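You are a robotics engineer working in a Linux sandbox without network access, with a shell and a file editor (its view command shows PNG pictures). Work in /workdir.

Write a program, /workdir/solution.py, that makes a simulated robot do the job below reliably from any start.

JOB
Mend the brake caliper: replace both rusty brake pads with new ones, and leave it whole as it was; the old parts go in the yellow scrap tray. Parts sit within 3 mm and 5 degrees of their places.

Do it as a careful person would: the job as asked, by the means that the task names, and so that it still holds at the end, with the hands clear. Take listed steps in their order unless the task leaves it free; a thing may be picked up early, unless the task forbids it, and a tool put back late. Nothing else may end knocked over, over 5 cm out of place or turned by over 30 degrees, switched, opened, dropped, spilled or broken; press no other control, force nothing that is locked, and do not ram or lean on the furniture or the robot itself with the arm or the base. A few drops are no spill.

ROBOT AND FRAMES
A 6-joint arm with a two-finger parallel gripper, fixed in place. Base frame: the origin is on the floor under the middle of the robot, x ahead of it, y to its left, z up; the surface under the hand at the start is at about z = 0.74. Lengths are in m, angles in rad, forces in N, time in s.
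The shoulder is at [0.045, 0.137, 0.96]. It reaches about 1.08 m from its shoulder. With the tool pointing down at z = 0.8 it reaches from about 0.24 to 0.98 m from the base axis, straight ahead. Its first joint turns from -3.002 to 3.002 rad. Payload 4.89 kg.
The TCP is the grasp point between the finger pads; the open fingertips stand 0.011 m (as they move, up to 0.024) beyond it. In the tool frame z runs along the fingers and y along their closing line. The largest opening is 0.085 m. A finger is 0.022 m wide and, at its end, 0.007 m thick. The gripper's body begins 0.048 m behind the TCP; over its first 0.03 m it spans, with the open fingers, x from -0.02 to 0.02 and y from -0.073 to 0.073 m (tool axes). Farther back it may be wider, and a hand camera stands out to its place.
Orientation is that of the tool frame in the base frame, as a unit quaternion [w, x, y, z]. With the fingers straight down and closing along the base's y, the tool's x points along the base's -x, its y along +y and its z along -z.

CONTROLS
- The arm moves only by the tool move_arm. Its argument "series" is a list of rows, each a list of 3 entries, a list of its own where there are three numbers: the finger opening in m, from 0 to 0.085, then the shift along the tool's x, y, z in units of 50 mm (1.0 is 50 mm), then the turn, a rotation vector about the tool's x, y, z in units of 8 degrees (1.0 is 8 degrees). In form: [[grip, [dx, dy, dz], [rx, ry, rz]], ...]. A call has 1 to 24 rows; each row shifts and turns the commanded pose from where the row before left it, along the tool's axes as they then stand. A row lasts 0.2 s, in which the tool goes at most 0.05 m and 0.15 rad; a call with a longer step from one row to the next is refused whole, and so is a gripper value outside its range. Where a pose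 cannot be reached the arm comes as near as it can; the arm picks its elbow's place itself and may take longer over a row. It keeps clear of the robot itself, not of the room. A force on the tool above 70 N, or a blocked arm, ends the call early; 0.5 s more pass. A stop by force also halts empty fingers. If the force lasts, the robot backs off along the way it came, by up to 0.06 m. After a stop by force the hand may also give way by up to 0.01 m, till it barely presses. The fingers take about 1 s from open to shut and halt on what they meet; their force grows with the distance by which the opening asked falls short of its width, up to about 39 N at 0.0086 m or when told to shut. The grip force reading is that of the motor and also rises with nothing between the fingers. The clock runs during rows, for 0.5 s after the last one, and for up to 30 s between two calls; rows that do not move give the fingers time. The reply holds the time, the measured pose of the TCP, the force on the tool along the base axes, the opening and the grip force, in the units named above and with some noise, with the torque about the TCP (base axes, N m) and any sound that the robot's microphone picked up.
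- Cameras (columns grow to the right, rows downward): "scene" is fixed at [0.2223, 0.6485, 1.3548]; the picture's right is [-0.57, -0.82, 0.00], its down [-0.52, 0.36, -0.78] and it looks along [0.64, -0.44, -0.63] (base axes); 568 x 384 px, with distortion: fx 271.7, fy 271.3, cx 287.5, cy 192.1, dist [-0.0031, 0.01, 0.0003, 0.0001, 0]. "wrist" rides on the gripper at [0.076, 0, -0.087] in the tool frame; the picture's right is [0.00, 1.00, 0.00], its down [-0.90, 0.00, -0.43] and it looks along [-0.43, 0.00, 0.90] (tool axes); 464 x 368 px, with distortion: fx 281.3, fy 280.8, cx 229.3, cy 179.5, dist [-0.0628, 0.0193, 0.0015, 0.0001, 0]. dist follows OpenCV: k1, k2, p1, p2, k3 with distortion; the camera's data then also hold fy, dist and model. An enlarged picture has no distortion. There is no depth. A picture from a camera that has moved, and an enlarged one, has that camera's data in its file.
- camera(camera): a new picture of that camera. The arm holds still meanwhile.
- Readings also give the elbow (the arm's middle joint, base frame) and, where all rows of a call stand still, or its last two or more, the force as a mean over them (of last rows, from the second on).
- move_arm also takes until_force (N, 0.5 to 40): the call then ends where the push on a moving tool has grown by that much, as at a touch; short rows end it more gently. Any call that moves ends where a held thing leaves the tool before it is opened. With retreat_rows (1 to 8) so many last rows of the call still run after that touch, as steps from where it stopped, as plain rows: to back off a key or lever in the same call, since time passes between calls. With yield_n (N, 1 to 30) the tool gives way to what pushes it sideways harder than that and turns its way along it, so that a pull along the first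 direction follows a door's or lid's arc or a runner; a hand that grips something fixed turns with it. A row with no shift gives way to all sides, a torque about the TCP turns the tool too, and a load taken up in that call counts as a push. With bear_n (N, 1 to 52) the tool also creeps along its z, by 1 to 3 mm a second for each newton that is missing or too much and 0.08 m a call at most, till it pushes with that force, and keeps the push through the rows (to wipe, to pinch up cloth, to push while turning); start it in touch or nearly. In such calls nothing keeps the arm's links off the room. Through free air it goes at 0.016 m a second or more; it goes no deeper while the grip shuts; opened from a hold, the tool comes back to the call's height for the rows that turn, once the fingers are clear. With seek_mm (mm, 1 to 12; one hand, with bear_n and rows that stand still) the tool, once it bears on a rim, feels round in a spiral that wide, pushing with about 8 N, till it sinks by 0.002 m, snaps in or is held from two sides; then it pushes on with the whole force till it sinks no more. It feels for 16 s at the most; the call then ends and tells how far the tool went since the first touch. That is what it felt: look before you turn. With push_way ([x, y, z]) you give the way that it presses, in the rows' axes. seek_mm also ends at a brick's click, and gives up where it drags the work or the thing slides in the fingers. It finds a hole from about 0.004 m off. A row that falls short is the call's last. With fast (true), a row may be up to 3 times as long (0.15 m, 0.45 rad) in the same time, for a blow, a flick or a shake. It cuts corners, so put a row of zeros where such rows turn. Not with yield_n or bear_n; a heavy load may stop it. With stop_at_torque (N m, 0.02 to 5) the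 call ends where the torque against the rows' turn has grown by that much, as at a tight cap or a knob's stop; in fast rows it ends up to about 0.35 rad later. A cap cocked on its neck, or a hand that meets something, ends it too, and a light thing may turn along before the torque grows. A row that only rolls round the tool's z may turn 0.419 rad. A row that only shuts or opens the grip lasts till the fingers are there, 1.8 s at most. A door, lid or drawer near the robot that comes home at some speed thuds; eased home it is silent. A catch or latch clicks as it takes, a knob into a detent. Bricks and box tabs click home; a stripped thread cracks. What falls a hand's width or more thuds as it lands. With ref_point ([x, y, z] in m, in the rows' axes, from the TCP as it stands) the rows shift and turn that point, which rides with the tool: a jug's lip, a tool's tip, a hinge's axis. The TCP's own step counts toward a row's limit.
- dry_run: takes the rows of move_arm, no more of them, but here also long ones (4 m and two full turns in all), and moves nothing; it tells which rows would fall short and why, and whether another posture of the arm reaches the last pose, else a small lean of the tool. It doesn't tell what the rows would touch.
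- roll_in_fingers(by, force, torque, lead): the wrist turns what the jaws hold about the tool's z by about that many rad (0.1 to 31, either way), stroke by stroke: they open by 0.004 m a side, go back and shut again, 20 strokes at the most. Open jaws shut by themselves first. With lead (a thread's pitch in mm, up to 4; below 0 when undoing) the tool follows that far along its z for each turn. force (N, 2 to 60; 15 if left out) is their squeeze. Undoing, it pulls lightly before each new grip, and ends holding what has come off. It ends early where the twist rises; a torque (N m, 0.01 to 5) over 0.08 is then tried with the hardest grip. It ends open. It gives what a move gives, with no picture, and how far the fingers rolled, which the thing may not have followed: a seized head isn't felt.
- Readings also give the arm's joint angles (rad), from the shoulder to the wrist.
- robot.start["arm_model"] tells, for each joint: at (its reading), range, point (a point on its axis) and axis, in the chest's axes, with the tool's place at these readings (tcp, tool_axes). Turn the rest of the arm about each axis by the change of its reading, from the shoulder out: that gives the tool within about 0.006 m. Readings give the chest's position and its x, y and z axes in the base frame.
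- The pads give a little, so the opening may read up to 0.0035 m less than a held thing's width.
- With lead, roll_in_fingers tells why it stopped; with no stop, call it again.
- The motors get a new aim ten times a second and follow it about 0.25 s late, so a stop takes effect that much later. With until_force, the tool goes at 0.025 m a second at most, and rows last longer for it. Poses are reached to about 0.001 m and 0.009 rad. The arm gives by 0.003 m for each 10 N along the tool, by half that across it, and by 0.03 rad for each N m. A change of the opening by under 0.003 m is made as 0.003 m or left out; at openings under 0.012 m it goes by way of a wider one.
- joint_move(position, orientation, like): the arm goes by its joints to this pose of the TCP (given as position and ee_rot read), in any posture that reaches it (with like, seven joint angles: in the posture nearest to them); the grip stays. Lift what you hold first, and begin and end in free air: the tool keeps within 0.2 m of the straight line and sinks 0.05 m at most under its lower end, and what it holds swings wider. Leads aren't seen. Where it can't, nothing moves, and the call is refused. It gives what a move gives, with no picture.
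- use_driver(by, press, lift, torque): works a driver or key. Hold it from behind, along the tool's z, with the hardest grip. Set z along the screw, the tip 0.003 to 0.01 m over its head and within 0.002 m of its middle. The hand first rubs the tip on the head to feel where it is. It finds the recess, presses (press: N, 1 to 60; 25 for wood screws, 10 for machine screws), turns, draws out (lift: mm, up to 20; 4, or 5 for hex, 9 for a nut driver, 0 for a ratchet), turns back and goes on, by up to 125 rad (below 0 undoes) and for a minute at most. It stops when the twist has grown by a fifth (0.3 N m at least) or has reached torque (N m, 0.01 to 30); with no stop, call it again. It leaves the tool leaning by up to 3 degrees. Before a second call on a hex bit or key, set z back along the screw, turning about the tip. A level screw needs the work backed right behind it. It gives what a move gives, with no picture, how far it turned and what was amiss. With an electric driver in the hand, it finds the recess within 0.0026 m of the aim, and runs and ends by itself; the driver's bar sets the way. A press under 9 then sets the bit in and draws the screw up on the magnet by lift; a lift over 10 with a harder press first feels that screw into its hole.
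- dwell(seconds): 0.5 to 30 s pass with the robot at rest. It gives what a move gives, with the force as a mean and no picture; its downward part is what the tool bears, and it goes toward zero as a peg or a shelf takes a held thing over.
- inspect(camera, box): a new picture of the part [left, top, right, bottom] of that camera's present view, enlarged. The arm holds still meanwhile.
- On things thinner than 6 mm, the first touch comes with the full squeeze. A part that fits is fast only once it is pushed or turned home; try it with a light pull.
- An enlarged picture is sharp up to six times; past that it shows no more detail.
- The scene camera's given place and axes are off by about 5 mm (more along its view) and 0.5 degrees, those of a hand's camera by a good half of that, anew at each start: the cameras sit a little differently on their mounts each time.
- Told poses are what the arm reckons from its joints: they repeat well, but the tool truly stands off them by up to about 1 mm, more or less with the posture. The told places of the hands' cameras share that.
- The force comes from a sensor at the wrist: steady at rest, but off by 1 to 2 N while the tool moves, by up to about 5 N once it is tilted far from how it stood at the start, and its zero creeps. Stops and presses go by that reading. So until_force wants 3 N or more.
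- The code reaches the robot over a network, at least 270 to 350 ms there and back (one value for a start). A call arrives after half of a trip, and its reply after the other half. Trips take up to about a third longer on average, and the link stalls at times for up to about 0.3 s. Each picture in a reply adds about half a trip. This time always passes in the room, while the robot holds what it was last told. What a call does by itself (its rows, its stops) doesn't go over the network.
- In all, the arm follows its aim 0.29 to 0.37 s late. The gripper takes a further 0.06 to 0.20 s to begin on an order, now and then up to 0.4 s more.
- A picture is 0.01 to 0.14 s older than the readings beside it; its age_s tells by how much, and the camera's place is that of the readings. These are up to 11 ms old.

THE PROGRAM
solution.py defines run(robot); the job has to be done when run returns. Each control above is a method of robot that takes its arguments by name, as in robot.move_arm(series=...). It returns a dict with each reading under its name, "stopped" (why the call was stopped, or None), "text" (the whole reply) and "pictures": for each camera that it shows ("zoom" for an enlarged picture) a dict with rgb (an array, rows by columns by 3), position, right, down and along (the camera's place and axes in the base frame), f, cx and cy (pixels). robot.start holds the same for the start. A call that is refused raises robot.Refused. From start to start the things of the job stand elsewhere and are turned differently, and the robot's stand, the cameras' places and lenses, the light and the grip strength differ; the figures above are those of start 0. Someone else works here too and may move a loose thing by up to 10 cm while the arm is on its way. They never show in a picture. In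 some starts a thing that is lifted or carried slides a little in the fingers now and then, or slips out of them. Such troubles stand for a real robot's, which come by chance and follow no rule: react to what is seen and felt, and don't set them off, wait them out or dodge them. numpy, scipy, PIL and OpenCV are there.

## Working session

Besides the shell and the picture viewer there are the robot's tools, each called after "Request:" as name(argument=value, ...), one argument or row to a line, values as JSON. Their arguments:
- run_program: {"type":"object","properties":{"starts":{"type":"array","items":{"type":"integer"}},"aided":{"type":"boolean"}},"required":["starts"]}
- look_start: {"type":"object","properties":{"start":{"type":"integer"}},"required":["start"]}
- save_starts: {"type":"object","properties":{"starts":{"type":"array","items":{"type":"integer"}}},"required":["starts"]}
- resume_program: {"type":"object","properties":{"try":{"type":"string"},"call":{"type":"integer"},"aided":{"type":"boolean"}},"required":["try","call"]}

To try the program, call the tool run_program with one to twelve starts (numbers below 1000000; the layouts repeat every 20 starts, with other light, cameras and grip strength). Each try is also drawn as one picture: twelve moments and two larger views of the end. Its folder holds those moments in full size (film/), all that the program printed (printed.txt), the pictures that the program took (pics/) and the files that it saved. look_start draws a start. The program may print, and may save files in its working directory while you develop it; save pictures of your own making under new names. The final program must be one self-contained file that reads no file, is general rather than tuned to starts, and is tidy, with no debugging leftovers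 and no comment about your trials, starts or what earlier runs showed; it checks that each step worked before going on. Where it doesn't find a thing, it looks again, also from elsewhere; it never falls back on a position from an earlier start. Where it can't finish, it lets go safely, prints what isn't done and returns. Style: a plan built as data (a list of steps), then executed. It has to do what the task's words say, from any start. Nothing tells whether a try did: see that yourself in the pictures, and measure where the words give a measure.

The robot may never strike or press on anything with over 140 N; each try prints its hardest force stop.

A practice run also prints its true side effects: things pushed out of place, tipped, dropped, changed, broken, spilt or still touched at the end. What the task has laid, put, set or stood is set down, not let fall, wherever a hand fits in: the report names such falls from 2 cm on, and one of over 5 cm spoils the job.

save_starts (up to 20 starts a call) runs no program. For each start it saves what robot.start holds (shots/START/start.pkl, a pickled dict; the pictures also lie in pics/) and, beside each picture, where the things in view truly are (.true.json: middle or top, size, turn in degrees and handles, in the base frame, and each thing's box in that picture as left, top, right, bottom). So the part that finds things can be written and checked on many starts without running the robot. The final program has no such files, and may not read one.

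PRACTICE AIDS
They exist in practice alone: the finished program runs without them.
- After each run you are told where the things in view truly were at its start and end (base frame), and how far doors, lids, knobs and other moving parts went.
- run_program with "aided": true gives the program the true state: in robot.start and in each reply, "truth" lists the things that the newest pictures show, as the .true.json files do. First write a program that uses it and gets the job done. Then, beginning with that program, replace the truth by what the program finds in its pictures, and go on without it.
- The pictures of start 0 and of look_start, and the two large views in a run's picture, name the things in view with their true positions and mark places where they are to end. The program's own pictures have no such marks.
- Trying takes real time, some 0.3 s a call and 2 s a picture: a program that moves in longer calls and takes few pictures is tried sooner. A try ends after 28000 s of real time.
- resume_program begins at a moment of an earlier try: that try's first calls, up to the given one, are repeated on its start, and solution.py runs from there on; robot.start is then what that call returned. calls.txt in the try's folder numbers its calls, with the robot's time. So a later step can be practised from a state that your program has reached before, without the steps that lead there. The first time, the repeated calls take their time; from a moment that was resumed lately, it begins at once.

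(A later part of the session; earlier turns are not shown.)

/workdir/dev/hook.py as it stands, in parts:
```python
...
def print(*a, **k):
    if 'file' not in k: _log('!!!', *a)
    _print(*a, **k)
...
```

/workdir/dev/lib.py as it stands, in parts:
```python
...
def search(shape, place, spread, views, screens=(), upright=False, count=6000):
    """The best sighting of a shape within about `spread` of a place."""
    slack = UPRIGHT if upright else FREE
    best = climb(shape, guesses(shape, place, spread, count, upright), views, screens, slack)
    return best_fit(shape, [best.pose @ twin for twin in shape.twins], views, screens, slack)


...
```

```bash
cd /workdir/dev && export OMP_NUM_THREADS=1; awk '$1>=139 && $1<=195' ../runs/010_start6/log.txt | grep -v " mv " | cut -c1-150; echo; for s in 1 2 3 4 16; do echo S$s;  awk '/= drive_home/{exit} {print}' ../runs/010_start$s/log.txt | grep "choose -> (" | cut -c1-5,18-140; done; cat > locerr.py <<'E'
import sys,re,glob
for f in sorted(glob.glob(f'/workdir/runs/{sys.argv[1]}*/log.txt')):
    for l in open(f):
        m=re.search(r"(locate|measure_grasp) ->.*err \[(.*?)\]",l)
        if m and sum(float(x)**2 for x in m.group(2).split())**.5>(2.6 if m.group(1)=='locate' else 3.5): print(f.split('/')[3],re.sub(' +',' ',l.strip())[:150])
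E
python locerr.py 010
```

```text
 139   286    .fit [-169.4 219.8 13.7 0.2 0.3 0.0] in 0.87 e 0.81 c 0.96 m 380 S
 139   286   locate -> ('plate', '[-169.4 219.8 13.7 0.2 0.3 0.0]', 'err [0.5 -0.0 -0.5] y-45.0 t0')
 139   286  perform =========== scrap near rusty pad (real 253 cpu 49)
 142   291    .fit [-24.2 0.4 64.5 -0.2 0.1 -90.0] in 0.39 e 0.88 c 0.81 m 45 S
 146   299    .fit [-24.2 0.1 64.7 -127.4 127.2 -0.1] in 0.36 e 0.84 c 0.78 m 108 S
 146   299   locate -> ('near rusty pad', '[-24.2 0.1 64.7 -127.4 127.2 -0.1]', 'err [-2.3 -0.4 -1.1] y-45.0 t0')
 149   305   .search [6.2 249.6 -1.3 -0.0 0.2 0.1] in 0.87 e 0.74 c 1.00 m 144 S
 149   305   choose -> None
 149   305   choose -> None
 153   305   choose -> ('w75 o85 [-0.0 0.0 28.8 0.0 -0.0 -90.0] c2.1', 'tilt 0 0', '[-148.8 -199.7 30.0 142.5 -110.0 -0.0]')
 157   321   .fit [-24.1 -0.1 64.7 127.1 -127.0 -0.4] in 0.25 e 0.81 c 0.76 m 38 S
 165   342   measure_grasp @ near rusty pad [-0.0 0.0 28.8 0.0 -0.0 -90.0]
 166   342   measure_grasp -> slid [-0.3 -0.1 0.5 -0.0 0.4 0.2] err [-1.5 -0.4 -1.6] y-31.0 t0
 167   342   looks_bare -> True
 169   352   release [-148.5 -200.3 28.5 142.5 -109.7 -0.3]
 174   360    .fit [-148.9 -200.4 28.7 0.1 0.0 -75.0] in 0.74 e 0.93 c 0.80 m 80 S
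 177   365    .fit [-149.5 -200.6 30.0 0.2 -0.0 -74.9] in 0.68 e 0.92 c 0.80 m 183 S
 177   365   locate -> ('near rusty pad', '[-149.5 -200.6 30.0 0.2 -0.0 -74.9]', 'err [-0.4 -0.0 0.1] y-30.0 t0')
 180   371   .search [6.0 249.6 -1.0 -0.2 -0.2 -180.0] in 0.87 e 0.73 c 0.99 m 141 S
 195   371   choose -> ('w5 o20 [0.0 0.0 37.4 0.0 180.0 0.0] c0.8', 'tilt 0 45', '[26.0 294.7 26.9 45.0 0.0 -0.0]')

S1
  49 se -> ('w13 o28 [-9.0 0.0 21.0 0.0 180.0 0.0] c1.6', 'tilt 0 8', '[-236.0 20.0 7.5 8.0 0.0 -0.0]')
  82 se -> ('w13 o28 [-9.0 0.0 21.0 0.0 180.0 0.0] c1.6', 'tilt 1 8', '[-236.0 -120.0 7.5 8.0 0.0 -0.0]')
 113 se -> ('w12 o27 [0.0 0.0 29.5 0.0 180.0 0.0] c0.9', 'tilt 0 0', '[-170.0 140.0 14.3 -0.0 0.0 -0.0]')
 156 se -> ('w75 o85 [-0.0 0.0 30.3 0.0 -0.0 -90.0] c2.2', 'tilt 0 0', '[-170.6 281.1 30.0 174.7 43.1 -0.1]')
 188 se -> ('w60 o75 [0.0 0.0 18.6 0.0 127.3 127.3] c1.9', 'tilt 0 0', '[-14.3 295.3 8.8 -69.2 -69.3 69.4]')
 228 se -> ('w5 o20 [0.0 0.0 41.4 180.0 0.0 0.0] c0.8', 'tilt 1 45', '[26.2 204.5 27.5 -0.1 68.8 -166.2]')
 264 se -> ('w5 o20 [0.0 0.0 37.4 0.0 180.0 0.0] c0.8', 'tilt 8 0', '[24.5 -0.0 66.0 0.0 0.0 90.0]')
 299 se -> ('w5 o20 [0.0 0.0 37.4 180.0 0.0 0.0] c0.8', 'tilt 8 0', '[-24.5 0.0 66.0 0.0 0.0 -90.0]')
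 338 se -> ('w12 o27 [0.0 0.0 29.5 0.0 180.0 0.0] c0.9', 'tilt 1 0', '[-0.0 0.0 96.0 0.0 0.0 0.0]')
S2
  49 se -> ('w13 o28 [-9.0 0.0 21.0 0.0 180.0 0.0] c1.6', 'tilt 0 8', '[-216.0 -200.0 7.5 8.0 0.0 -0.0]')
  82 se -> ('w13 o28 [-9.0 0.0 21.0 0.0 180.0 0.0] c1.6', 'tilt 0 8', '[-196.0 -100.0 7.5 8.0 0.0 -0.0]')
 116 se -> ('w12 o27 [0.0 0.0 29.5 0.0 180.0 0.0] c0.9', 'tilt 0 0', '[-170.0 300.0 14.3 0.0 0.0 0.0]')
 154 se -> ('w75 o85 [0.0 0.0 28.8 0.0 0.0 90.0] c2.1', 'tilt 1 0', '[-170.6 -318.9 30.0 -174.7 -43.1 0.0]')
 182 se -> ('w75 o85 [-3.0 0.0 14.3 69.3 -69.3 -69.3] c1.8', 'tilt 4 0', '[5.2 295.6 9.0 -90.0 -0.0 0.1]')
 222 se -> ('w5 o20 [0.0 0.0 37.4 180.0 0.0 0.0] c0.8', 'tilt 1 45', '[22.8 214.0 27.6 -1.4 -68.0 164.1]')
 253 se -> ('w5 o20 [0.0 0.0 37.4 180.0 0.0 0.0] c0.8', 'tilt 7 0', '[24.5 0.0 66.0 -0.0 -0.0 90.0]')
 289 se -> ('w5 o20 [0.0 0.0 37.4 0.0 180.0 0.0] c0.8', 'tilt 7 0', '[-24.5 0.0 66.0 0.0 -0.0 -90.0]')
 324 se -> ('w12 o27 [0.0 0.0 29.5 0.0 180.0 0.0] c0.9', 'tilt 1 0', '[-0.0 0.0 96.0 0.0 0.0 0.0]')
S3
  49 se -> ('w13 o28 [-9.0 0.0 21.0 0.0 180.0 0.0] c1.6', 'tilt 0 8', '[-216.0 -240.0 7.5 8.0 0.0 -0.0]')
  85 se -> ('w13 o28 [-9.0 0.0 21.0 0.0 180.0 0.0] c1.6', 'tilt 1 8', '[-216.0 -360.0 7.5 8.0 0.0 -0.0]')
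 118 se -> ('w12 o27 [0.0 0.0 29.5 0.0 180.0 0.0] c0.9', 'tilt 1 0', '[-130.0 -160.0 14.3 -0.0 0.0 -0.0]')
 157 se -> ('w5 o20 [0.0 0.0 41.4 0.0 180.0 0.0] c0.8', 'tilt 1 45', '[24.8 294.9 26.8 45.0 0.0 -0.0]')
 197 se -> ('w5 o20 [0.0 0.0 41.4 180.0 0.0 0.0] c0.8', 'tilt 0 45', '[3.4 205.0 26.8 -0.0 -68.9 -166.3]')
 233 se -> ('w5 o20 [0.0 0.0 37.4 0.0 180.0 0.0] c0.8', 'tilt 7 0', '[24.5 0.0 66.0 -0.0 -0.0 90.0]')
 273 se -> ('w5 o20 [0.0 0.0 37.4 0.0 180.0 0.0] c0.8', 'tilt 7 0', '[-24.5 0.0 66.0 0.0 -0.0 -90.0]')
 307 se -> ('w12 o27 [0.0 0.0 29.5 0.0 180.0 0.0] c0.9', 'tilt 0 0', '[0.0 0.0 96.0 0.0 0.0 0.0]')
S4
  49 se -> ('w13 o28 [-9.0 0.0 21.0 0.0 180.0 0.0] c1.6', 'tilt 1 8', '[-236.0 20.0 7.5 8.0 0.0 -0.0]')
  83 se -> ('w13 o28 [-9.0 0.0 21.0 0.0 180.0 0.0] c1.6', 'tilt 2 8', '[-236.0 -120.0 7.5 8.0 0.0 -0.0]')
 117 se -> ('w12 o27 [0.0 0.0 29.5 0.0 180.0 0.0] c0.9', 'tilt 0 0', '[-170.0 140.0 14.3 0.0 0.0 0.0]')
 157 se -> ('w5 o20 [0.0 0.0 41.4 180.0 0.0 0.0] c0.8', 'tilt 1 45', '[25.5 297.1 27.5 -0.1 68.9 -166.2]')
 196 se -> ('w5 o20 [0.0 0.0 37.4 0.0 180.0 0.0] c0.8', 'tilt 1 45', '[25.7 203.4 26.8 45.0 0.0 0.0]')
 230 se -> ('w5 o20 [0.0 0.0 37.4 180.0 0.0 0.0] c0.8', 'tilt 8 0', '[24.5 0.0 66.0 0.0 -0.0 90.0]')
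 267 se -> ('w5 o20 [0.0 0.0 37.4 0.0 180.0 0.0] c0.8', 'tilt 8 0', '[-24.5 0.0 66.0 0.0 -0.0 -90.0]')
 318 se -> ('w12 o27 [0.0 0.0 29.5 0.0 180.0 0.0] c0.9', 'tilt 0 0', '[0.0 0.0 96.0 0.0 0.0 0.0]')
S16
  49 se -> ('w13 o28 [-9.0 0.0 21.0 0.0 180.0 0.0] c1.6', 'tilt 0 8', '[-236.0 40.0 7.4 8.0 0.0 -0.0]')
  80 se -> ('w13 o28 [-9.0 0.0 21.0 0.0 180.0 0.0] c1.6', 'tilt 2 8', '[-236.0 160.0 7.4 8.0 0.0 -0.0]')
 111 se -> ('w12 o27 [0.0 0.0 29.5 0.0 180.0 0.0] c0.9', 'tilt 1 0', '[-170.0 280.0 14.3 -0.0 0.0 -0.0]')
 142 se -> ('w5 o20 [0.0 0.0 41.4 180.0 0.0 0.0] c0.8', 'tilt 1 45', '[26.8 296.6 27.5 0.0 -68.8 166.3]')
 185 se -> ('w5 o20 [0.0 0.0 41.4 0.0 180.0 0.0] c0.8', 'tilt 0 45', '[-13.4 203.0 27.5 -45.0 0.0 0.0]')
 218 se -> ('w5 o20 [0.0 0.0 37.4 180.0 0.0 0.0] c0.8', 'tilt 7 0', '[24.5 0.0 66.0 0.0 0.0 90.0]')
 256 se -> ('w61 o76 [11.9 0.0 23.1 -100.8 100.8 -41.8] c1.6', 'tilt 31 52', '[-174.9 -100.0 30.1 -5.5 5.5 -89.9]')
 285 se -> ('w5 o20 [0.0 0.0 41.4 180.0 0.0 0.0] c0.8', 'tilt 7 0', '[-24.5 0.0 66.0 -0.0 0.0 -90.0]')
 324 se -> ('w12 o27 [0.0 0.0 29.5 0.0 180.0 0.0] c0.9', 'tilt 0 0', '[0.0 0.0 96.0 0.0 0.0 0.0]')
010_start1 145 279 locate -> ('near rusty pad', '[-24.0 -0.1 64.5 -127.3 127.2 0.3]', 'err [-2.6 0.1 -1.5] y-45.0 t0')
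010_start3 169 342 measure_grasp -> slid [-2.8 0.4 -3.5 0.2 20.6 0.3] err [2.7 -1.1 2.6] y45.0 t44
010_start4 98 203 measure_grasp -> slid [-3.1 -0.0 3.3 -0.7 -1.0 0.0] err [3.2 0.3 -2.4] y-135.0 t90
010_start4 208 436 measure_grasp -> slid [-2.9 -0.1 -1.7 0.2 17.5 -0.1] err [3.5 -0.9 0.7] y-45.0 t45
010_start4 278 583 measure_grasp -> slid [1.7 -0.4 0.8 -0.2 0.0 0.3] err [-0.6 1.3 4.6] y-135.0 t0
010_start4 287 602 measure_grasp -> slid [3.0 0.1 1.8 0.2 3.4 -0.2] err [0.2 4.2 3.6] y-135.0 t1
010_start4 551 1122 measure_grasp -> slid [-2.6 -0.1 2.4 -0.2 -0.5 -0.1] err [3.1 0.4 -2.1] y-136.0 t90
010_start4 701 1420 measure_grasp -> slid [-2.8 -0.1 2.3 -0.5 -0.5 -0.2] err [2.9 0.4 -2.1] y-135.0 t89
```

```bash
cd /workdir && wc -l src/*.py && cat src/00* 2>/dev/null; cat src/10_geometry.py src/20_shapes.py src/25_parts.py
```

```text
  284 src/10_geometry.py
  108 src/20_shapes.py
   97 src/25_parts.py
  389 src/30_vision.py
  177 src/40_arm.py
  250 src/50_bench.py
  399 src/60_job.py
 1704 total
"""Replace both brake pads of the caliper.

Things are found by fitting edge models of them to the pictures, and are taken and set down
with grasps that are checked against everything that was found. The job itself is the list PLAN
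at the end of the file. Shapes are given in mm; all else is in m, rad and N.
"""
import copy
import itertools
from collections import namedtuple
from contextlib import suppress
from functools import cached_property, lru_cache

import cv2
import numpy as np
from scipy.spatial import ConvexHull
from scipy.spatial.transform import Rotation

MM = 0.001
DEG = np.pi / 180
BENCH_Z = 0.74
X, Y, Z = np.eye(3)


class Setback(Exception):
    """A step did not work out, and may be tried again."""


class Impasse(Exception):
    """The job cannot be finished."""


# ---------------------------------------------------------------- poses (4 x 4 matrices)

def pose(position=(0, 0, 0), rotation=np.eye(3)):
    result = np.eye(4)
    result[:3, :3], result[:3, 3] = rotation, position
    return result


def shift(x=0.0, y=0.0, z=0.0):
    return pose((x, y, z))


def turn(axis, angle):
    return pose(rotation=Rotation.from_rotvec(np.multiply(axis, angle)).as_matrix())


def swing(start, end):
    """The shortest turn that takes one direction into another."""
    axis = np.cross(start, end)
    return turn(unit(axis) if np.linalg.norm(axis) > 1e-9 else X, angle_between(start, end))


def inverse(frame):
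    return pose(-frame[:3, :3].T @ frame[:3, 3], frame[:3, :3].T)


def apply(frame, points):
    return np.asarray(points) @ frame[:3, :3].T + frame[:3, 3]


def nudged(frame, change):
    """The pose shifted by change[:3] and turned about its own origin by change[3:]."""
    return pose(frame[:3, 3] + change[:3], Rotation.from_rotvec(change[3:]).as_matrix() @ frame[:3, :3])


def difference(frame, reference):
    """The change that nudges the reference onto the pose."""
    spin = Rotation.from_matrix(frame[:3, :3] @ reference[:3, :3].T).as_rotvec()
    return np.r_[frame[:3, 3] - reference[:3, 3], spin]


def apart(frame, reference):
    """Distance and angle between two poses."""
    change = difference(frame, reference)
    return np.linalg.norm(change[:3]), np.linalg.norm(change[3:])


def near(frame, reference, distance, angle):
    gap, twist = apart(frame, reference)
    return gap <= distance and twist <= angle


def unit(vectors):
    return vectors / np.maximum(np.linalg.norm(vectors, axis=-1, keepdims=True), 1e-12)


def heading(vector):
    return np.arctan2(vector[1], vector[0])


def wrapped(angle):
    return (angle + np.pi) % (2 * np.pi) - np.pi


def angle_between(a, b):
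    return np.arccos(np.clip(a @ b, -1, 1))


def sphere_directions(count):
    index = np.arange(count) + 0.5
    height, around = 1 - 2 * index / count, np.pi * (1 + 5 ** 0.5) * index
    radius = np.sqrt(1 - height ** 2)
    return np.c_[radius * np.cos(around), radius * np.sin(around), height]


# ---------------------------------------------------------------- models

ANY, RED, RUST, YELLOW, BLUE, GREY, DARK, STEEL = range(8)
DIRECTIONS = sphere_directions(240)


class Solid:
    """A convex piece of a shape, spanned by corners in mm; `drawn` if its edges show in pictures."""

    def __init__(self, corners, colour=ANY, drawn=True):
        self.hull = ConvexHull(np.asarray(corners, float) * MM)
        self.corners = self.hull.points[self.hull.vertices]
        self.planes = np.unique(self.hull.equations.round(7) + 0.0, axis=0)
        self.middle = (self.corners.min(0) + self.corners.max(0)) / 2
        self.radius = np.linalg.norm(self.corners - self.middle, axis=1).max()
        self.colour, self.drawn = colour, drawn

    def edges(self):
        """Each edge as its two ends and the normals of its two faces."""
        hull = self.hull
        for face, neighbours in enumerate(hull.neighbors):
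            for opposite, other in enumerate(neighbours):
                first, second = hull.equations[face, :3], hull.equations[other, :3]
                if face < other and first @ second < 0.99999:
                    yield (*hull.points[np.delete(hull.simplices[face], opposite)], first, second)

    def distance(self, points):
        """A lower bound of the distance to each point; negative inside."""
        return (points @ self.planes[:, :3].T + self.planes[:, 3]).max(-1)

    def hides(self, eye, points, swell):
        """Which points are hidden from the eye by the solid, grown by `swell`."""
        outside = self.planes[:, :3] @ eye + self.planes[:, 3] - swell
        slope = (points - eye) @ self.planes[:, :3].T
        slope[np.abs(slope) < 1e-12] = 1e-12
        crossing = -outside / slope
        enter = np.where(slope < 0, crossing, 0).max(1)
        leave = np.where(slope > 0, crossing, 1).min(1)
        return np.maximum(enter, 0) < np.minimum(leave, 1)


class Shape:
    """Convex solids, and lines on their faces, sampled along the edges every `spacing` mm.

    `twins` are moves of the shape that leave it looking much the same. It may seem to lie
    up to `sinks` mm deep in other shapes, since those are modelled without their holes.
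    """

    def __init__(self, solids, spacing, lines=(), twins=(), sinks=2):
        self.solids, self.twins, self.sinks = solids, [np.eye(4), *twins], sinks * MM
        self.corners = np.vstack([solid.corners for solid in solids])
        self.middle = (self.corners.min(0) + self.corners.max(0)) / 2
        self.radius = np.linalg.norm(self.corners - self.middle, axis=1).max()
        edges = [(*edge, solid.drawn) for solid in solids for edge in solid.edges()]
        for path, normal in lines:
            path = np.asarray(path, float) * MM
            edges += [(a, b, normal, normal, True) for a, b in zip(path, path[1:])]
        start, end, first, second, drawn = (np.array(column) for column in zip(*edges))
        counts = np.maximum(1, np.linalg.norm(end - start, axis=1) / (spacing * MM) + 0.5).astype(int)
        owner = np.repeat(np.arange(len(counts)), counts)
        share = np.concatenate([(np.arange(count) + 0.5) / count for count in counts])
        points = start[owner] + (end - start)[owner] * share[:, None]
        depth = self.distance(points)
        self.skin = np.vstack([self.corners, points[depth > -MM]])
        keep = drawn[owner] & (depth > -0.05 * MM)
        owner = owner[keep]
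        self.points, self.tangents = points[keep], unit(end - start)[owner]
        self.lengths = (np.linalg.norm(end - start, axis=1) / counts)[owner] / (spacing * MM)
        self.normals = np.stack([first[owner], second[owner]])
        bend = (self.normals[0] * self.normals[1]).sum(1)
        self.rounded = (bend > np.cos(25 * DEG)) & (bend < 0.999999)

    def distance(self, points):
        return np.min([solid.distance(points) for solid in self.solids], axis=0)

    def hides(self, eye, points, swell):
        return np.any([solid.hides(eye, points, swell) for solid in self.solids], axis=0)

    def edges_seen(self, eye):
        """Indices of the edge samples that show from the eye."""
        facing = ((eye - self.points) * self.normals).sum(-1) > 0
        index = np.flatnonzero(np.where(self.rounded, facing[0] != facing[1], facing.any(0)))
        return index[~self.hides(eye, self.points[index], -0.05 * MM)]

    @cached_property
    def rests(self):
        """The poses in which it can rest on level ground through the origin."""
        volumes = [solid.hull.volume for solid in self.solids]
        weight = np.average([solid.middle for solid in self.solids], axis=0, weights=volumes)
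        hull, result = ConvexHull(self.corners), []
        for *normal, level in np.unique(hull.equations.round(7) + 0.0, axis=0):
            foot = weight - (weight @ normal + level) * np.array(normal)
            if (hull.equations @ np.r_[foot, 1]).max() < 1e-6:
                result.append(shift(z=-level) @ swing(np.array(normal), -Z))
        return np.array(result)

    @cached_property
    def surface(self):
        """Points spread evenly over the faces of known colour, with their normals and colours."""
        rng = np.random.default_rng(0)
        triangles = np.vstack([solid.hull.points[solid.hull.simplices] for solid in self.solids])
        normals = np.vstack([solid.hull.equations[:, :3] for solid in self.solids])
        colours = np.concatenate([[solid.colour] * len(solid.hull.simplices) for solid in self.solids])
        area = np.linalg.norm(np.cross(*(triangles[:, 1:] - triangles[:, :1]).swapaxes(0, 1)), axis=1)
        area *= colours != ANY
        face = rng.choice(len(area), 1500, p=area / area.sum())
        points = (triangles[face] * rng.dirichlet([1, 1, 1], len(face))[:, :, None]).sum(1)
        keep = self.distance(points + 0.1 * MM * normals[face]) > 0
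        return points[keep], normals[face][keep], colours[face][keep]

    def surface_seen(self, eye):
        """Indices of the surface points that show from the eye, and how squarely each does."""
        points, normals, _ = self.surface
        facing = (unit(eye - points) * normals).sum(1)
        index = np.flatnonzero(facing > 0)
        index = index[~self.hides(eye, points[index], -0.05 * MM)]
        return index, facing[index]

    @cached_property
    def aspects(self):
        """For each of DIRECTIONS, some edge samples and surface points that show from there."""
        def spread(index, weights, count):
            shares = (np.arange(count) + 0.5) / count * weights.sum()
            return np.append(index, 0)[np.searchsorted(np.cumsum(weights), shares)]

        edges, faces = [], []
        for direction in DIRECTIONS:
            eye = self.middle + direction * 6 * self.radius
            index = self.edges_seen(eye)
            across = np.linalg.norm(np.cross(self.tangents[index], direction), axis=1)
            edges.append(spread(index, self.lengths[index] * across, 60))
            faces.append(spread(*self.surface_seen(eye), 30))
        return np.array(edges), np.array(faces)


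def gap_between(shape, frame, other, other_frame, enough=0.03):
    """The clearance between two shapes at their poses, up to `enough`."""
    relative = inverse(other_frame) @ frame
    gap = enough
    for mine, theirs, into in ((shape, other, relative), (other, shape, inverse(relative))):
        middle = apply(into, mine.middle)
        close = [solid for solid in theirs.solids if solid.distance(middle) < mine.radius + enough]
        if not close:
            return gap
        points = apply(into, mine.skin)
        low, high = theirs.corners.min(0) - enough, theirs.corners.max(0) + enough
        points = points[((points > low) & (points < high)).all(1)]
        if len(points):
            gap = min(gap, *(solid.distance(points).min() for solid in close))
    return gap


def box(xs, ys, zs, colour=ANY, drawn=True):
    return Solid(list(itertools.product(xs, ys, zs)), colour, drawn)


def on_plane(outline, axis, level):
    return np.insert(np.asarray(outline, float), axis, level, axis=1)


def prism(outline, axis, levels, colour=ANY, drawn=True):
    """An outline in the two other coordinates, drawn out along an axis."""
    return Solid(np.vstack([on_plane(outline, axis, level) for level in levels]), colour, drawn)


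def ring(a, b, radius, count=16, phase=0.0):
    angles = phase + np.linspace(0, 2 * np.pi, count + 1)
    return np.c_[a + radius * np.cos(angles), b + radius * np.sin(angles)]


def mirrored(outline):
    return [(side * a, b) for a, b in outline for side in (-1, 1)]


def both(extent):
    return -extent, extent


def caliper_shape():
    """Origin on the bench under its middle; x runs along the pins from head to tip."""
    solids = [box(both(75), both(90), (0, 5), DARK), box(both(9.4), both(32.8), (36, 68.8), STEEL),
              box(both(28), both(39), (5, 35.8), DARK, False),
              prism(ring(38, -62, 5, 6), 2, (62, 87), STEEL, False)]
    for s in (-1, 1):
        bridge = [(s * 38.6, 75), (s * 51.8, 75), (s * 68.7, 60.2), (s * 68.7, 5), (s * 38.6, 5)]
        solids += [prism(mirrored([(52, 75.1), (70.4, 60.3), (70.4, 23), (56, 5)]), 0, (s * 27.6, s * 47), RED),
                   prism(bridge, 0, both(27.6), RED),
                   prism(mirrored([(19.3, 75), (21.5, 70.5), (21.5, 36)]), 1, (s * 32.8, s * 38.6), STEEL)]
        for t in (-1, 1):
            solids += [box((s * 34.3, s * 42.9), (t * 15.1, t * 32.9), (70, 96), RED),
                       prism(ring(t * 24, 47.8, 21.1, 24), 0, (s * 46, s * 56.2), RED),
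                       prism(ring(t * 58, 49, 5.8, 6, 30 * DEG), 0, (s * 46, s * 54), STEEL, False),
                       prism(ring(s * 63, t * 78, 5.8, 6), 2, (4, 10), STEEL, False)]
    return Shape(solids, 3)


def pad_shape(lining, colour):
    """Origin in the middle of the backing; z points to the edge with the holes, y to the lining."""
    outline = mirrored([(34.2, 30), (37.5, 26.7), (37.5, -26.7), (34.2, -30)])
    solids = [prism(outline, 1, both(2.5), colour)]
    solids += [box((s * 1.1, s * 30.4), (2.5, 2.5 + lining), (-28.5, 9.8), GREY) for s in (-1, 1)]
    lines = [(on_plane(ring(s * 24, 21, 4.3, 12), 1, t * 2.5), t * Y) for s in (-1, 1) for t in (-1, 1)]
    return Shape(solids, 2, lines, [turn(axis, np.pi) for axis in (X, Y, Z)])


def pin_shape():
    """Origin in the middle of the head; x points to the tip, and two flats face along y."""
    shank = [on_plane(ring(0, 0, radius), 0, level) for level, radius in ((6, 2.9), (92.5, 2.9), (99, 0.8))]
    solids = [prism(ring(0, 0, 7.5, 6, 30 * DEG), 0, both(6.9), YELLOW), Solid(np.vstack(shank), YELLOW)]
    twins = [shift(x * MM) @ turn(X, roll * DEG) for x in (0, -4, 4, -8) for roll in (0, 20, -20) if x or roll]
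    return Shape(solids, 2, twins=twins, sinks=5)


def plate_shape():
    """Origin under the middle of its top sheet; x runs along the knob, z points up."""
    solids = [box(both(30.9), both(13.9), (0.3, 2), STEEL), box(both(11.7), both(5.8), (1, 15.8), STEEL)]
    for s in (-1, 1):
        solids += [box(both(20.4), (s * 14.3, s * 15.7), (-14.3, 1.1), STEEL),
                   box(both(20.4), (s * 14.3, s * 30.8), (-14.3, -12.9), STEEL)]
    return Shape(solids, 2)


def tray_shape():
    """Origin on the bench under its middle; y runs along its length."""
    solids = [box(both(78), both(98), (0, 4), YELLOW, False)]
    for s in (-1, 1):
        solids += [box((s * 76, s * 80), both(100), (0, 30)), box(both(80), (s * 96, s * 100), (0, 30))]
    return Shape(solids, 6)


def stand_shape():
    """Origin on the bench under its middle; y runs along its two rails."""
    return Shape([box((-30, -3), both(105), (0, 24), GREY), box((15, 30), both(105), (0, 24), GREY),
                  box(both(29), both(104), (0, 4), GREY, False)], 6)


def leaflet_shape():
    """Origin on the bench under the middle of its front edge; it leans back along x."""
    def on_face(corners):
        return np.array(list(corners)) @ [Y, slope, normal]

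    slope, normal = unit(np.array([140.0, 0, 265])), unit(np.array([-265.0, 0, 140]))
    outlines = [[(-71, 12), (-195, 12), (-195, 116), (-71, 116), (-71, 12)]]
    patches = [((-35, 35), (170, 195)), ((-90, -105), (35, 95)), ((-162, -178), (35, 95))]
    for a, b in ((0, 0), (135, 0), (135, 135)):
        outlines.append([(a + 64, b + 60), (a - 13, b + 27), (a - 60, b + 60)])
        patches.append(((a - 30, a + 35), (b + 55, b + 85)))
    solids = [Solid(on_face(itertools.product(both(210), (0, 302), (0, -1)))),
              box((10, 193), both(205), (0, 2), ANY, False)]
    solids += [Solid(on_face(itertools.product(*patch, (0.5, -1.5))), RED, False) for patch in patches]
    return Shape(solids, 8, [(on_face(on_plane(outline, 2, 0.6)), normal) for outline in outlines])


def fingertip(opening):
    """How far the fingertips stand beyond the TCP; they swing on parallel links."""
    return np.sqrt(0.0575 ** 2 - (opening / 2 - 0.0056) ** 2) - 0.033


@lru_cache(maxsize=None)
def hand_shape(opening, as_seen=False):
    """The gripper with its camera and the wrist in the tool frame, or what that camera sees of it."""
    face, tip = opening / 2 / MM, fingertip(opening) / MM
    bend = np.arctan2(37, 44) - np.arctan2(face - 5.6, tip + 33) - 0.12
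    knuckle = (30.6 + 31.7 * np.cos(bend), -83.5 + 31.7 * np.sin(bend))
    solids = [box(both(20), both(40), (-80, -60))]
    if not as_seen:
        solids += [prism(ring(0, 0, 45, 8, 22.5 * DEG), 2, (-190, -78)), prism(ring(0, 0, 60, 8), 2, (-305, -190)),
                   prism([(40, -140), (40, -118), (62, -92), (92, -76), (108, -108)], 1, both(20)),
                   box((-62, -40), both(22), (-140, -85))]
    for side in (-1, 1):
        def link(width, *joints):
            return prism(np.vstack([ring(y, z, 6.5, 6) for y, z in joints]) * (side, 1), 0, both(width))

        solids += [box(both(11), (side * face, side * (face + 7)), (tip - 37.5, tip + 2.5 * as_seen)),
                   box(both(7.5), (side * (face + 6), side * (face + 14)), (tip - 45, tip - 11)),
                   link(13.5, (face + 9, tip - 42), (face + 25.6, tip - 51)),
                   link(19.5, (face + 7.6, tip - 44.5), (13.2, -77.5)),
                   link(13.5, (face + 25.6, tip - 51), knuckle, (30.6, -83.5))]
    return Shape(solids, 4)


CALIPER, PIN, PLATE = caliper_shape(), pin_shape(), plate_shape()
NEW_PAD, OLD_PAD = pad_shape(10, BLUE), pad_shape(2.5, RUST)
TRAY, STAND, LEAFLET = tray_shape(), stand_shape(), leaflet_shape()


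# ---------------------------------------------------------------- the parts, and how they are handled

OPEN = 0.085
PIN_TIP = 0.099 * X

Grasp = namedtuple('Grasp', 'pose width opening cost seats')

# ready: turns, each with a cost, in which the part is laid on the bench so that it can be taken for fitting
# alike: turns that leave it looking the same
# way_in: its poses on the way into its seat, as moves from there along the caliper's axes
# push: the force in N that tells that it is home
# feelers: shifts of the way in, in mm, that are tried in turn
Kind = namedtuple('Kind', 'shape colour grasps ready alike way_in push feelers')


def pinches(middle, size, axis, way, offsets, depths, pitches, cost=0.0, seats=False, frame=np.eye(4)):
    """Grasps across one axis of a block in mm; `seats` if they hold the part well enough to fit it."""
    width, span = np.dot(size, axis), np.multiply(size, 1 - axis)
    first, second = np.diag(span)[span > 0]
    steps = (np.arange(24) + 0.5) / 24 - 0.5
    face = (steps[:, None, None] * first + steps[:, None] * second).reshape(-1, 3)
    whole = span[span > 0].prod()
    grasps = []
    for pitch in pitches:
        along = apply(turn(axis, pitch * DEG), way)
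        across = np.cross(axis, along)
        for offset, depth in itertools.product(offsets, depths):
            behind = depth - (face - offset) @ along
            area = whole * np.mean((np.abs((face - offset) @ across) < 11) & (behind > 0) & (behind < 37))
            if area < 10:
                continue
            origin = (middle + offset + along * depth) * MM - along * fingertip(width * MM)
            total = cost + 0.5 * min(whole, 100) / area + 0.02 * np.linalg.norm(offset)
            for side, opening in itertools.product((1, -1), sorted({min(width + spare, 85) for spare in (15, 9)})):
                tool = frame @ pose(origin, np.c_[side * across, side * axis, along])
                grasps.append(Grasp(tool, width * MM, opening * MM, total + 10 / (opening - width), seats))
    return grasps


def pad_kind(shape, colour):
    around, depths = range(0, 360, 15), np.arange(-7, 10, 1.5)
    grasps = pinches((0, 0, 20), (75, 5, 20), Y, -Z, [0 * X, 18 * X, -18 * X], (7, 3), range(-40, 41, 20), seats=True)
    grasps += pinches((0, 0, 0), (75, 5, 53), X, Y, [-3 * Z, 12 * Z, -16 * Z], depths, around)
    grasps += pinches((0, 0, 0), (68, 5, 60), Z, Y, [0 * X, 18 * X, -18 * X], depths, around, 0.5)
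    if shape is NEW_PAD:
        grasps += pinches((0, 7.5, -9.3), (61, 10, 38), X, Y, [0 * Z, 9 * Z, 18 * Z], depths, around, 0.3)
    return Kind(shape, colour, grasps, [(turn(X, -7 * DEG), 0)], [np.eye(4)], [shift(z=0.045), shift(z=0.008)], 7,
                [0 * X, X, -X, 2 * Y, -2 * Y, 2 * X, -2 * X])


def pin_kind():
    sixths = [turn(X, k * 60 * DEG) for k in range(6)]
    offsets, pitches = [-6.5 * X, -9 * X], (0, 8, -8, 15, -15, 30, -30, 45, -45)
    grasps = []
    for flats in sixths:
        corners = flats @ turn(X, 30 * DEG)
        grasps += pinches((0, 0, 0), (14, 13, 7.5), Y, -Z, offsets, (5, 3.5), pitches, 0, True, flats)
        grasps += pinches((0, 0, 0), (14, 15, 9), Y, -Z, offsets, (4, 3, 2.3), pitches, 0.3, True, corners)
        grasps += pinches((45, 0, 0), (80, 6, 4), Y, -Z, [-22 * X, 0 * X, 25 * X], (2.2,), (-20, 0, 20), 1, False, corners)
    # The pin is fitted only from grasps that leave its tip in sight of the hand's camera.
    tips = [apply(inverse(grasp.pose), PIN_TIP) for grasp in grasps]
    grasps = [grasp._replace(seats=grasp.seats and x < 0 and z > 0.031) for grasp, (x, _, z) in zip(grasps, tips)]
    ready = [(turn(X, roll * DEG) @ sixth, 0) for roll in (8, 30) for sixth in sixths]
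    return Kind(PIN, YELLOW, grasps, ready, sixths, [shift(-0.098), shift(-0.052)], 30,
                [0 * Z, 2 * Z, -2 * Z, 2 * Y, -2 * Y, 4 * Z, -4 * Z])


def plate_kind():
    around, depths = range(0, 360, 15), range(-6, 9, 2)
    grasps = pinches((0, 0, 9), (23, 12, 14), Y, -Z, [0 * X], (4, 0), range(-40, 41, 20), seats=True)
    grasps += pinches((0, 0, 1), (62, 28, 2), X, Z, [0 * Y, 8 * Y, -8 * Y], depths, around, 0.5)
    grasps += pinches((0, 0, -13.6), (41, 62, 1.5), Y, Z, [0 * X], depths, around, 1)
    ready = [(turn(axis, tilt * DEG), abs(tilt) / 8) for axis in (X, Y) for tilt in (-45, -35, -20, 20, 35, 45)]
    # The pads lean inward, so one end goes in first and pushes its pad aside.
    way_in = [shift(x * MM, 0, z * MM) @ turn(Y, tilt * DEG) @ shift(z=14.3 * MM)
              for x, z, tilt in ((-3, 9, 10), (-3, 0, 10), (1.6, 0, 10), (1.6, -4, 0), (0, -8, 0))]
    return Kind(PLATE, STEEL, grasps, [(np.eye(4), 0), *ready], [np.eye(4), turn(Z, np.pi)], way_in, 4,
                [0 * X, X, -X, 1.5 * Z, 2 * X, -2 * X])


PIN_KIND, PLATE_KIND = pin_kind(), plate_kind()
OLD_KIND, NEW_KIND = pad_kind(OLD_PAD, RUST), pad_kind(NEW_PAD, BLUE)
NEAR_SLOT = shift(-0.0245, 0, 0.066) @ turn(Z, -90 * DEG)
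FAR_SLOT = turn(Z, np.pi) @ NEAR_SLOT

# Each part's kind, and its seat in the caliper's frame.
PARTS = {
    'left pin': (PIN_KIND, shift(-0.05, 0.024, 0.087)),
    'right pin': (PIN_KIND, shift(-0.05, -0.024, 0.087)),
    'plate': (PLATE_KIND, shift(z=0.096)),
    'near rusty pad': (OLD_KIND, NEAR_SLOT),
    'far rusty pad': (OLD_KIND, FAR_SLOT),
    'far new pad': (NEW_KIND, FAR_SLOT),
    'near new pad': (NEW_KIND, NEAR_SLOT),
}
```

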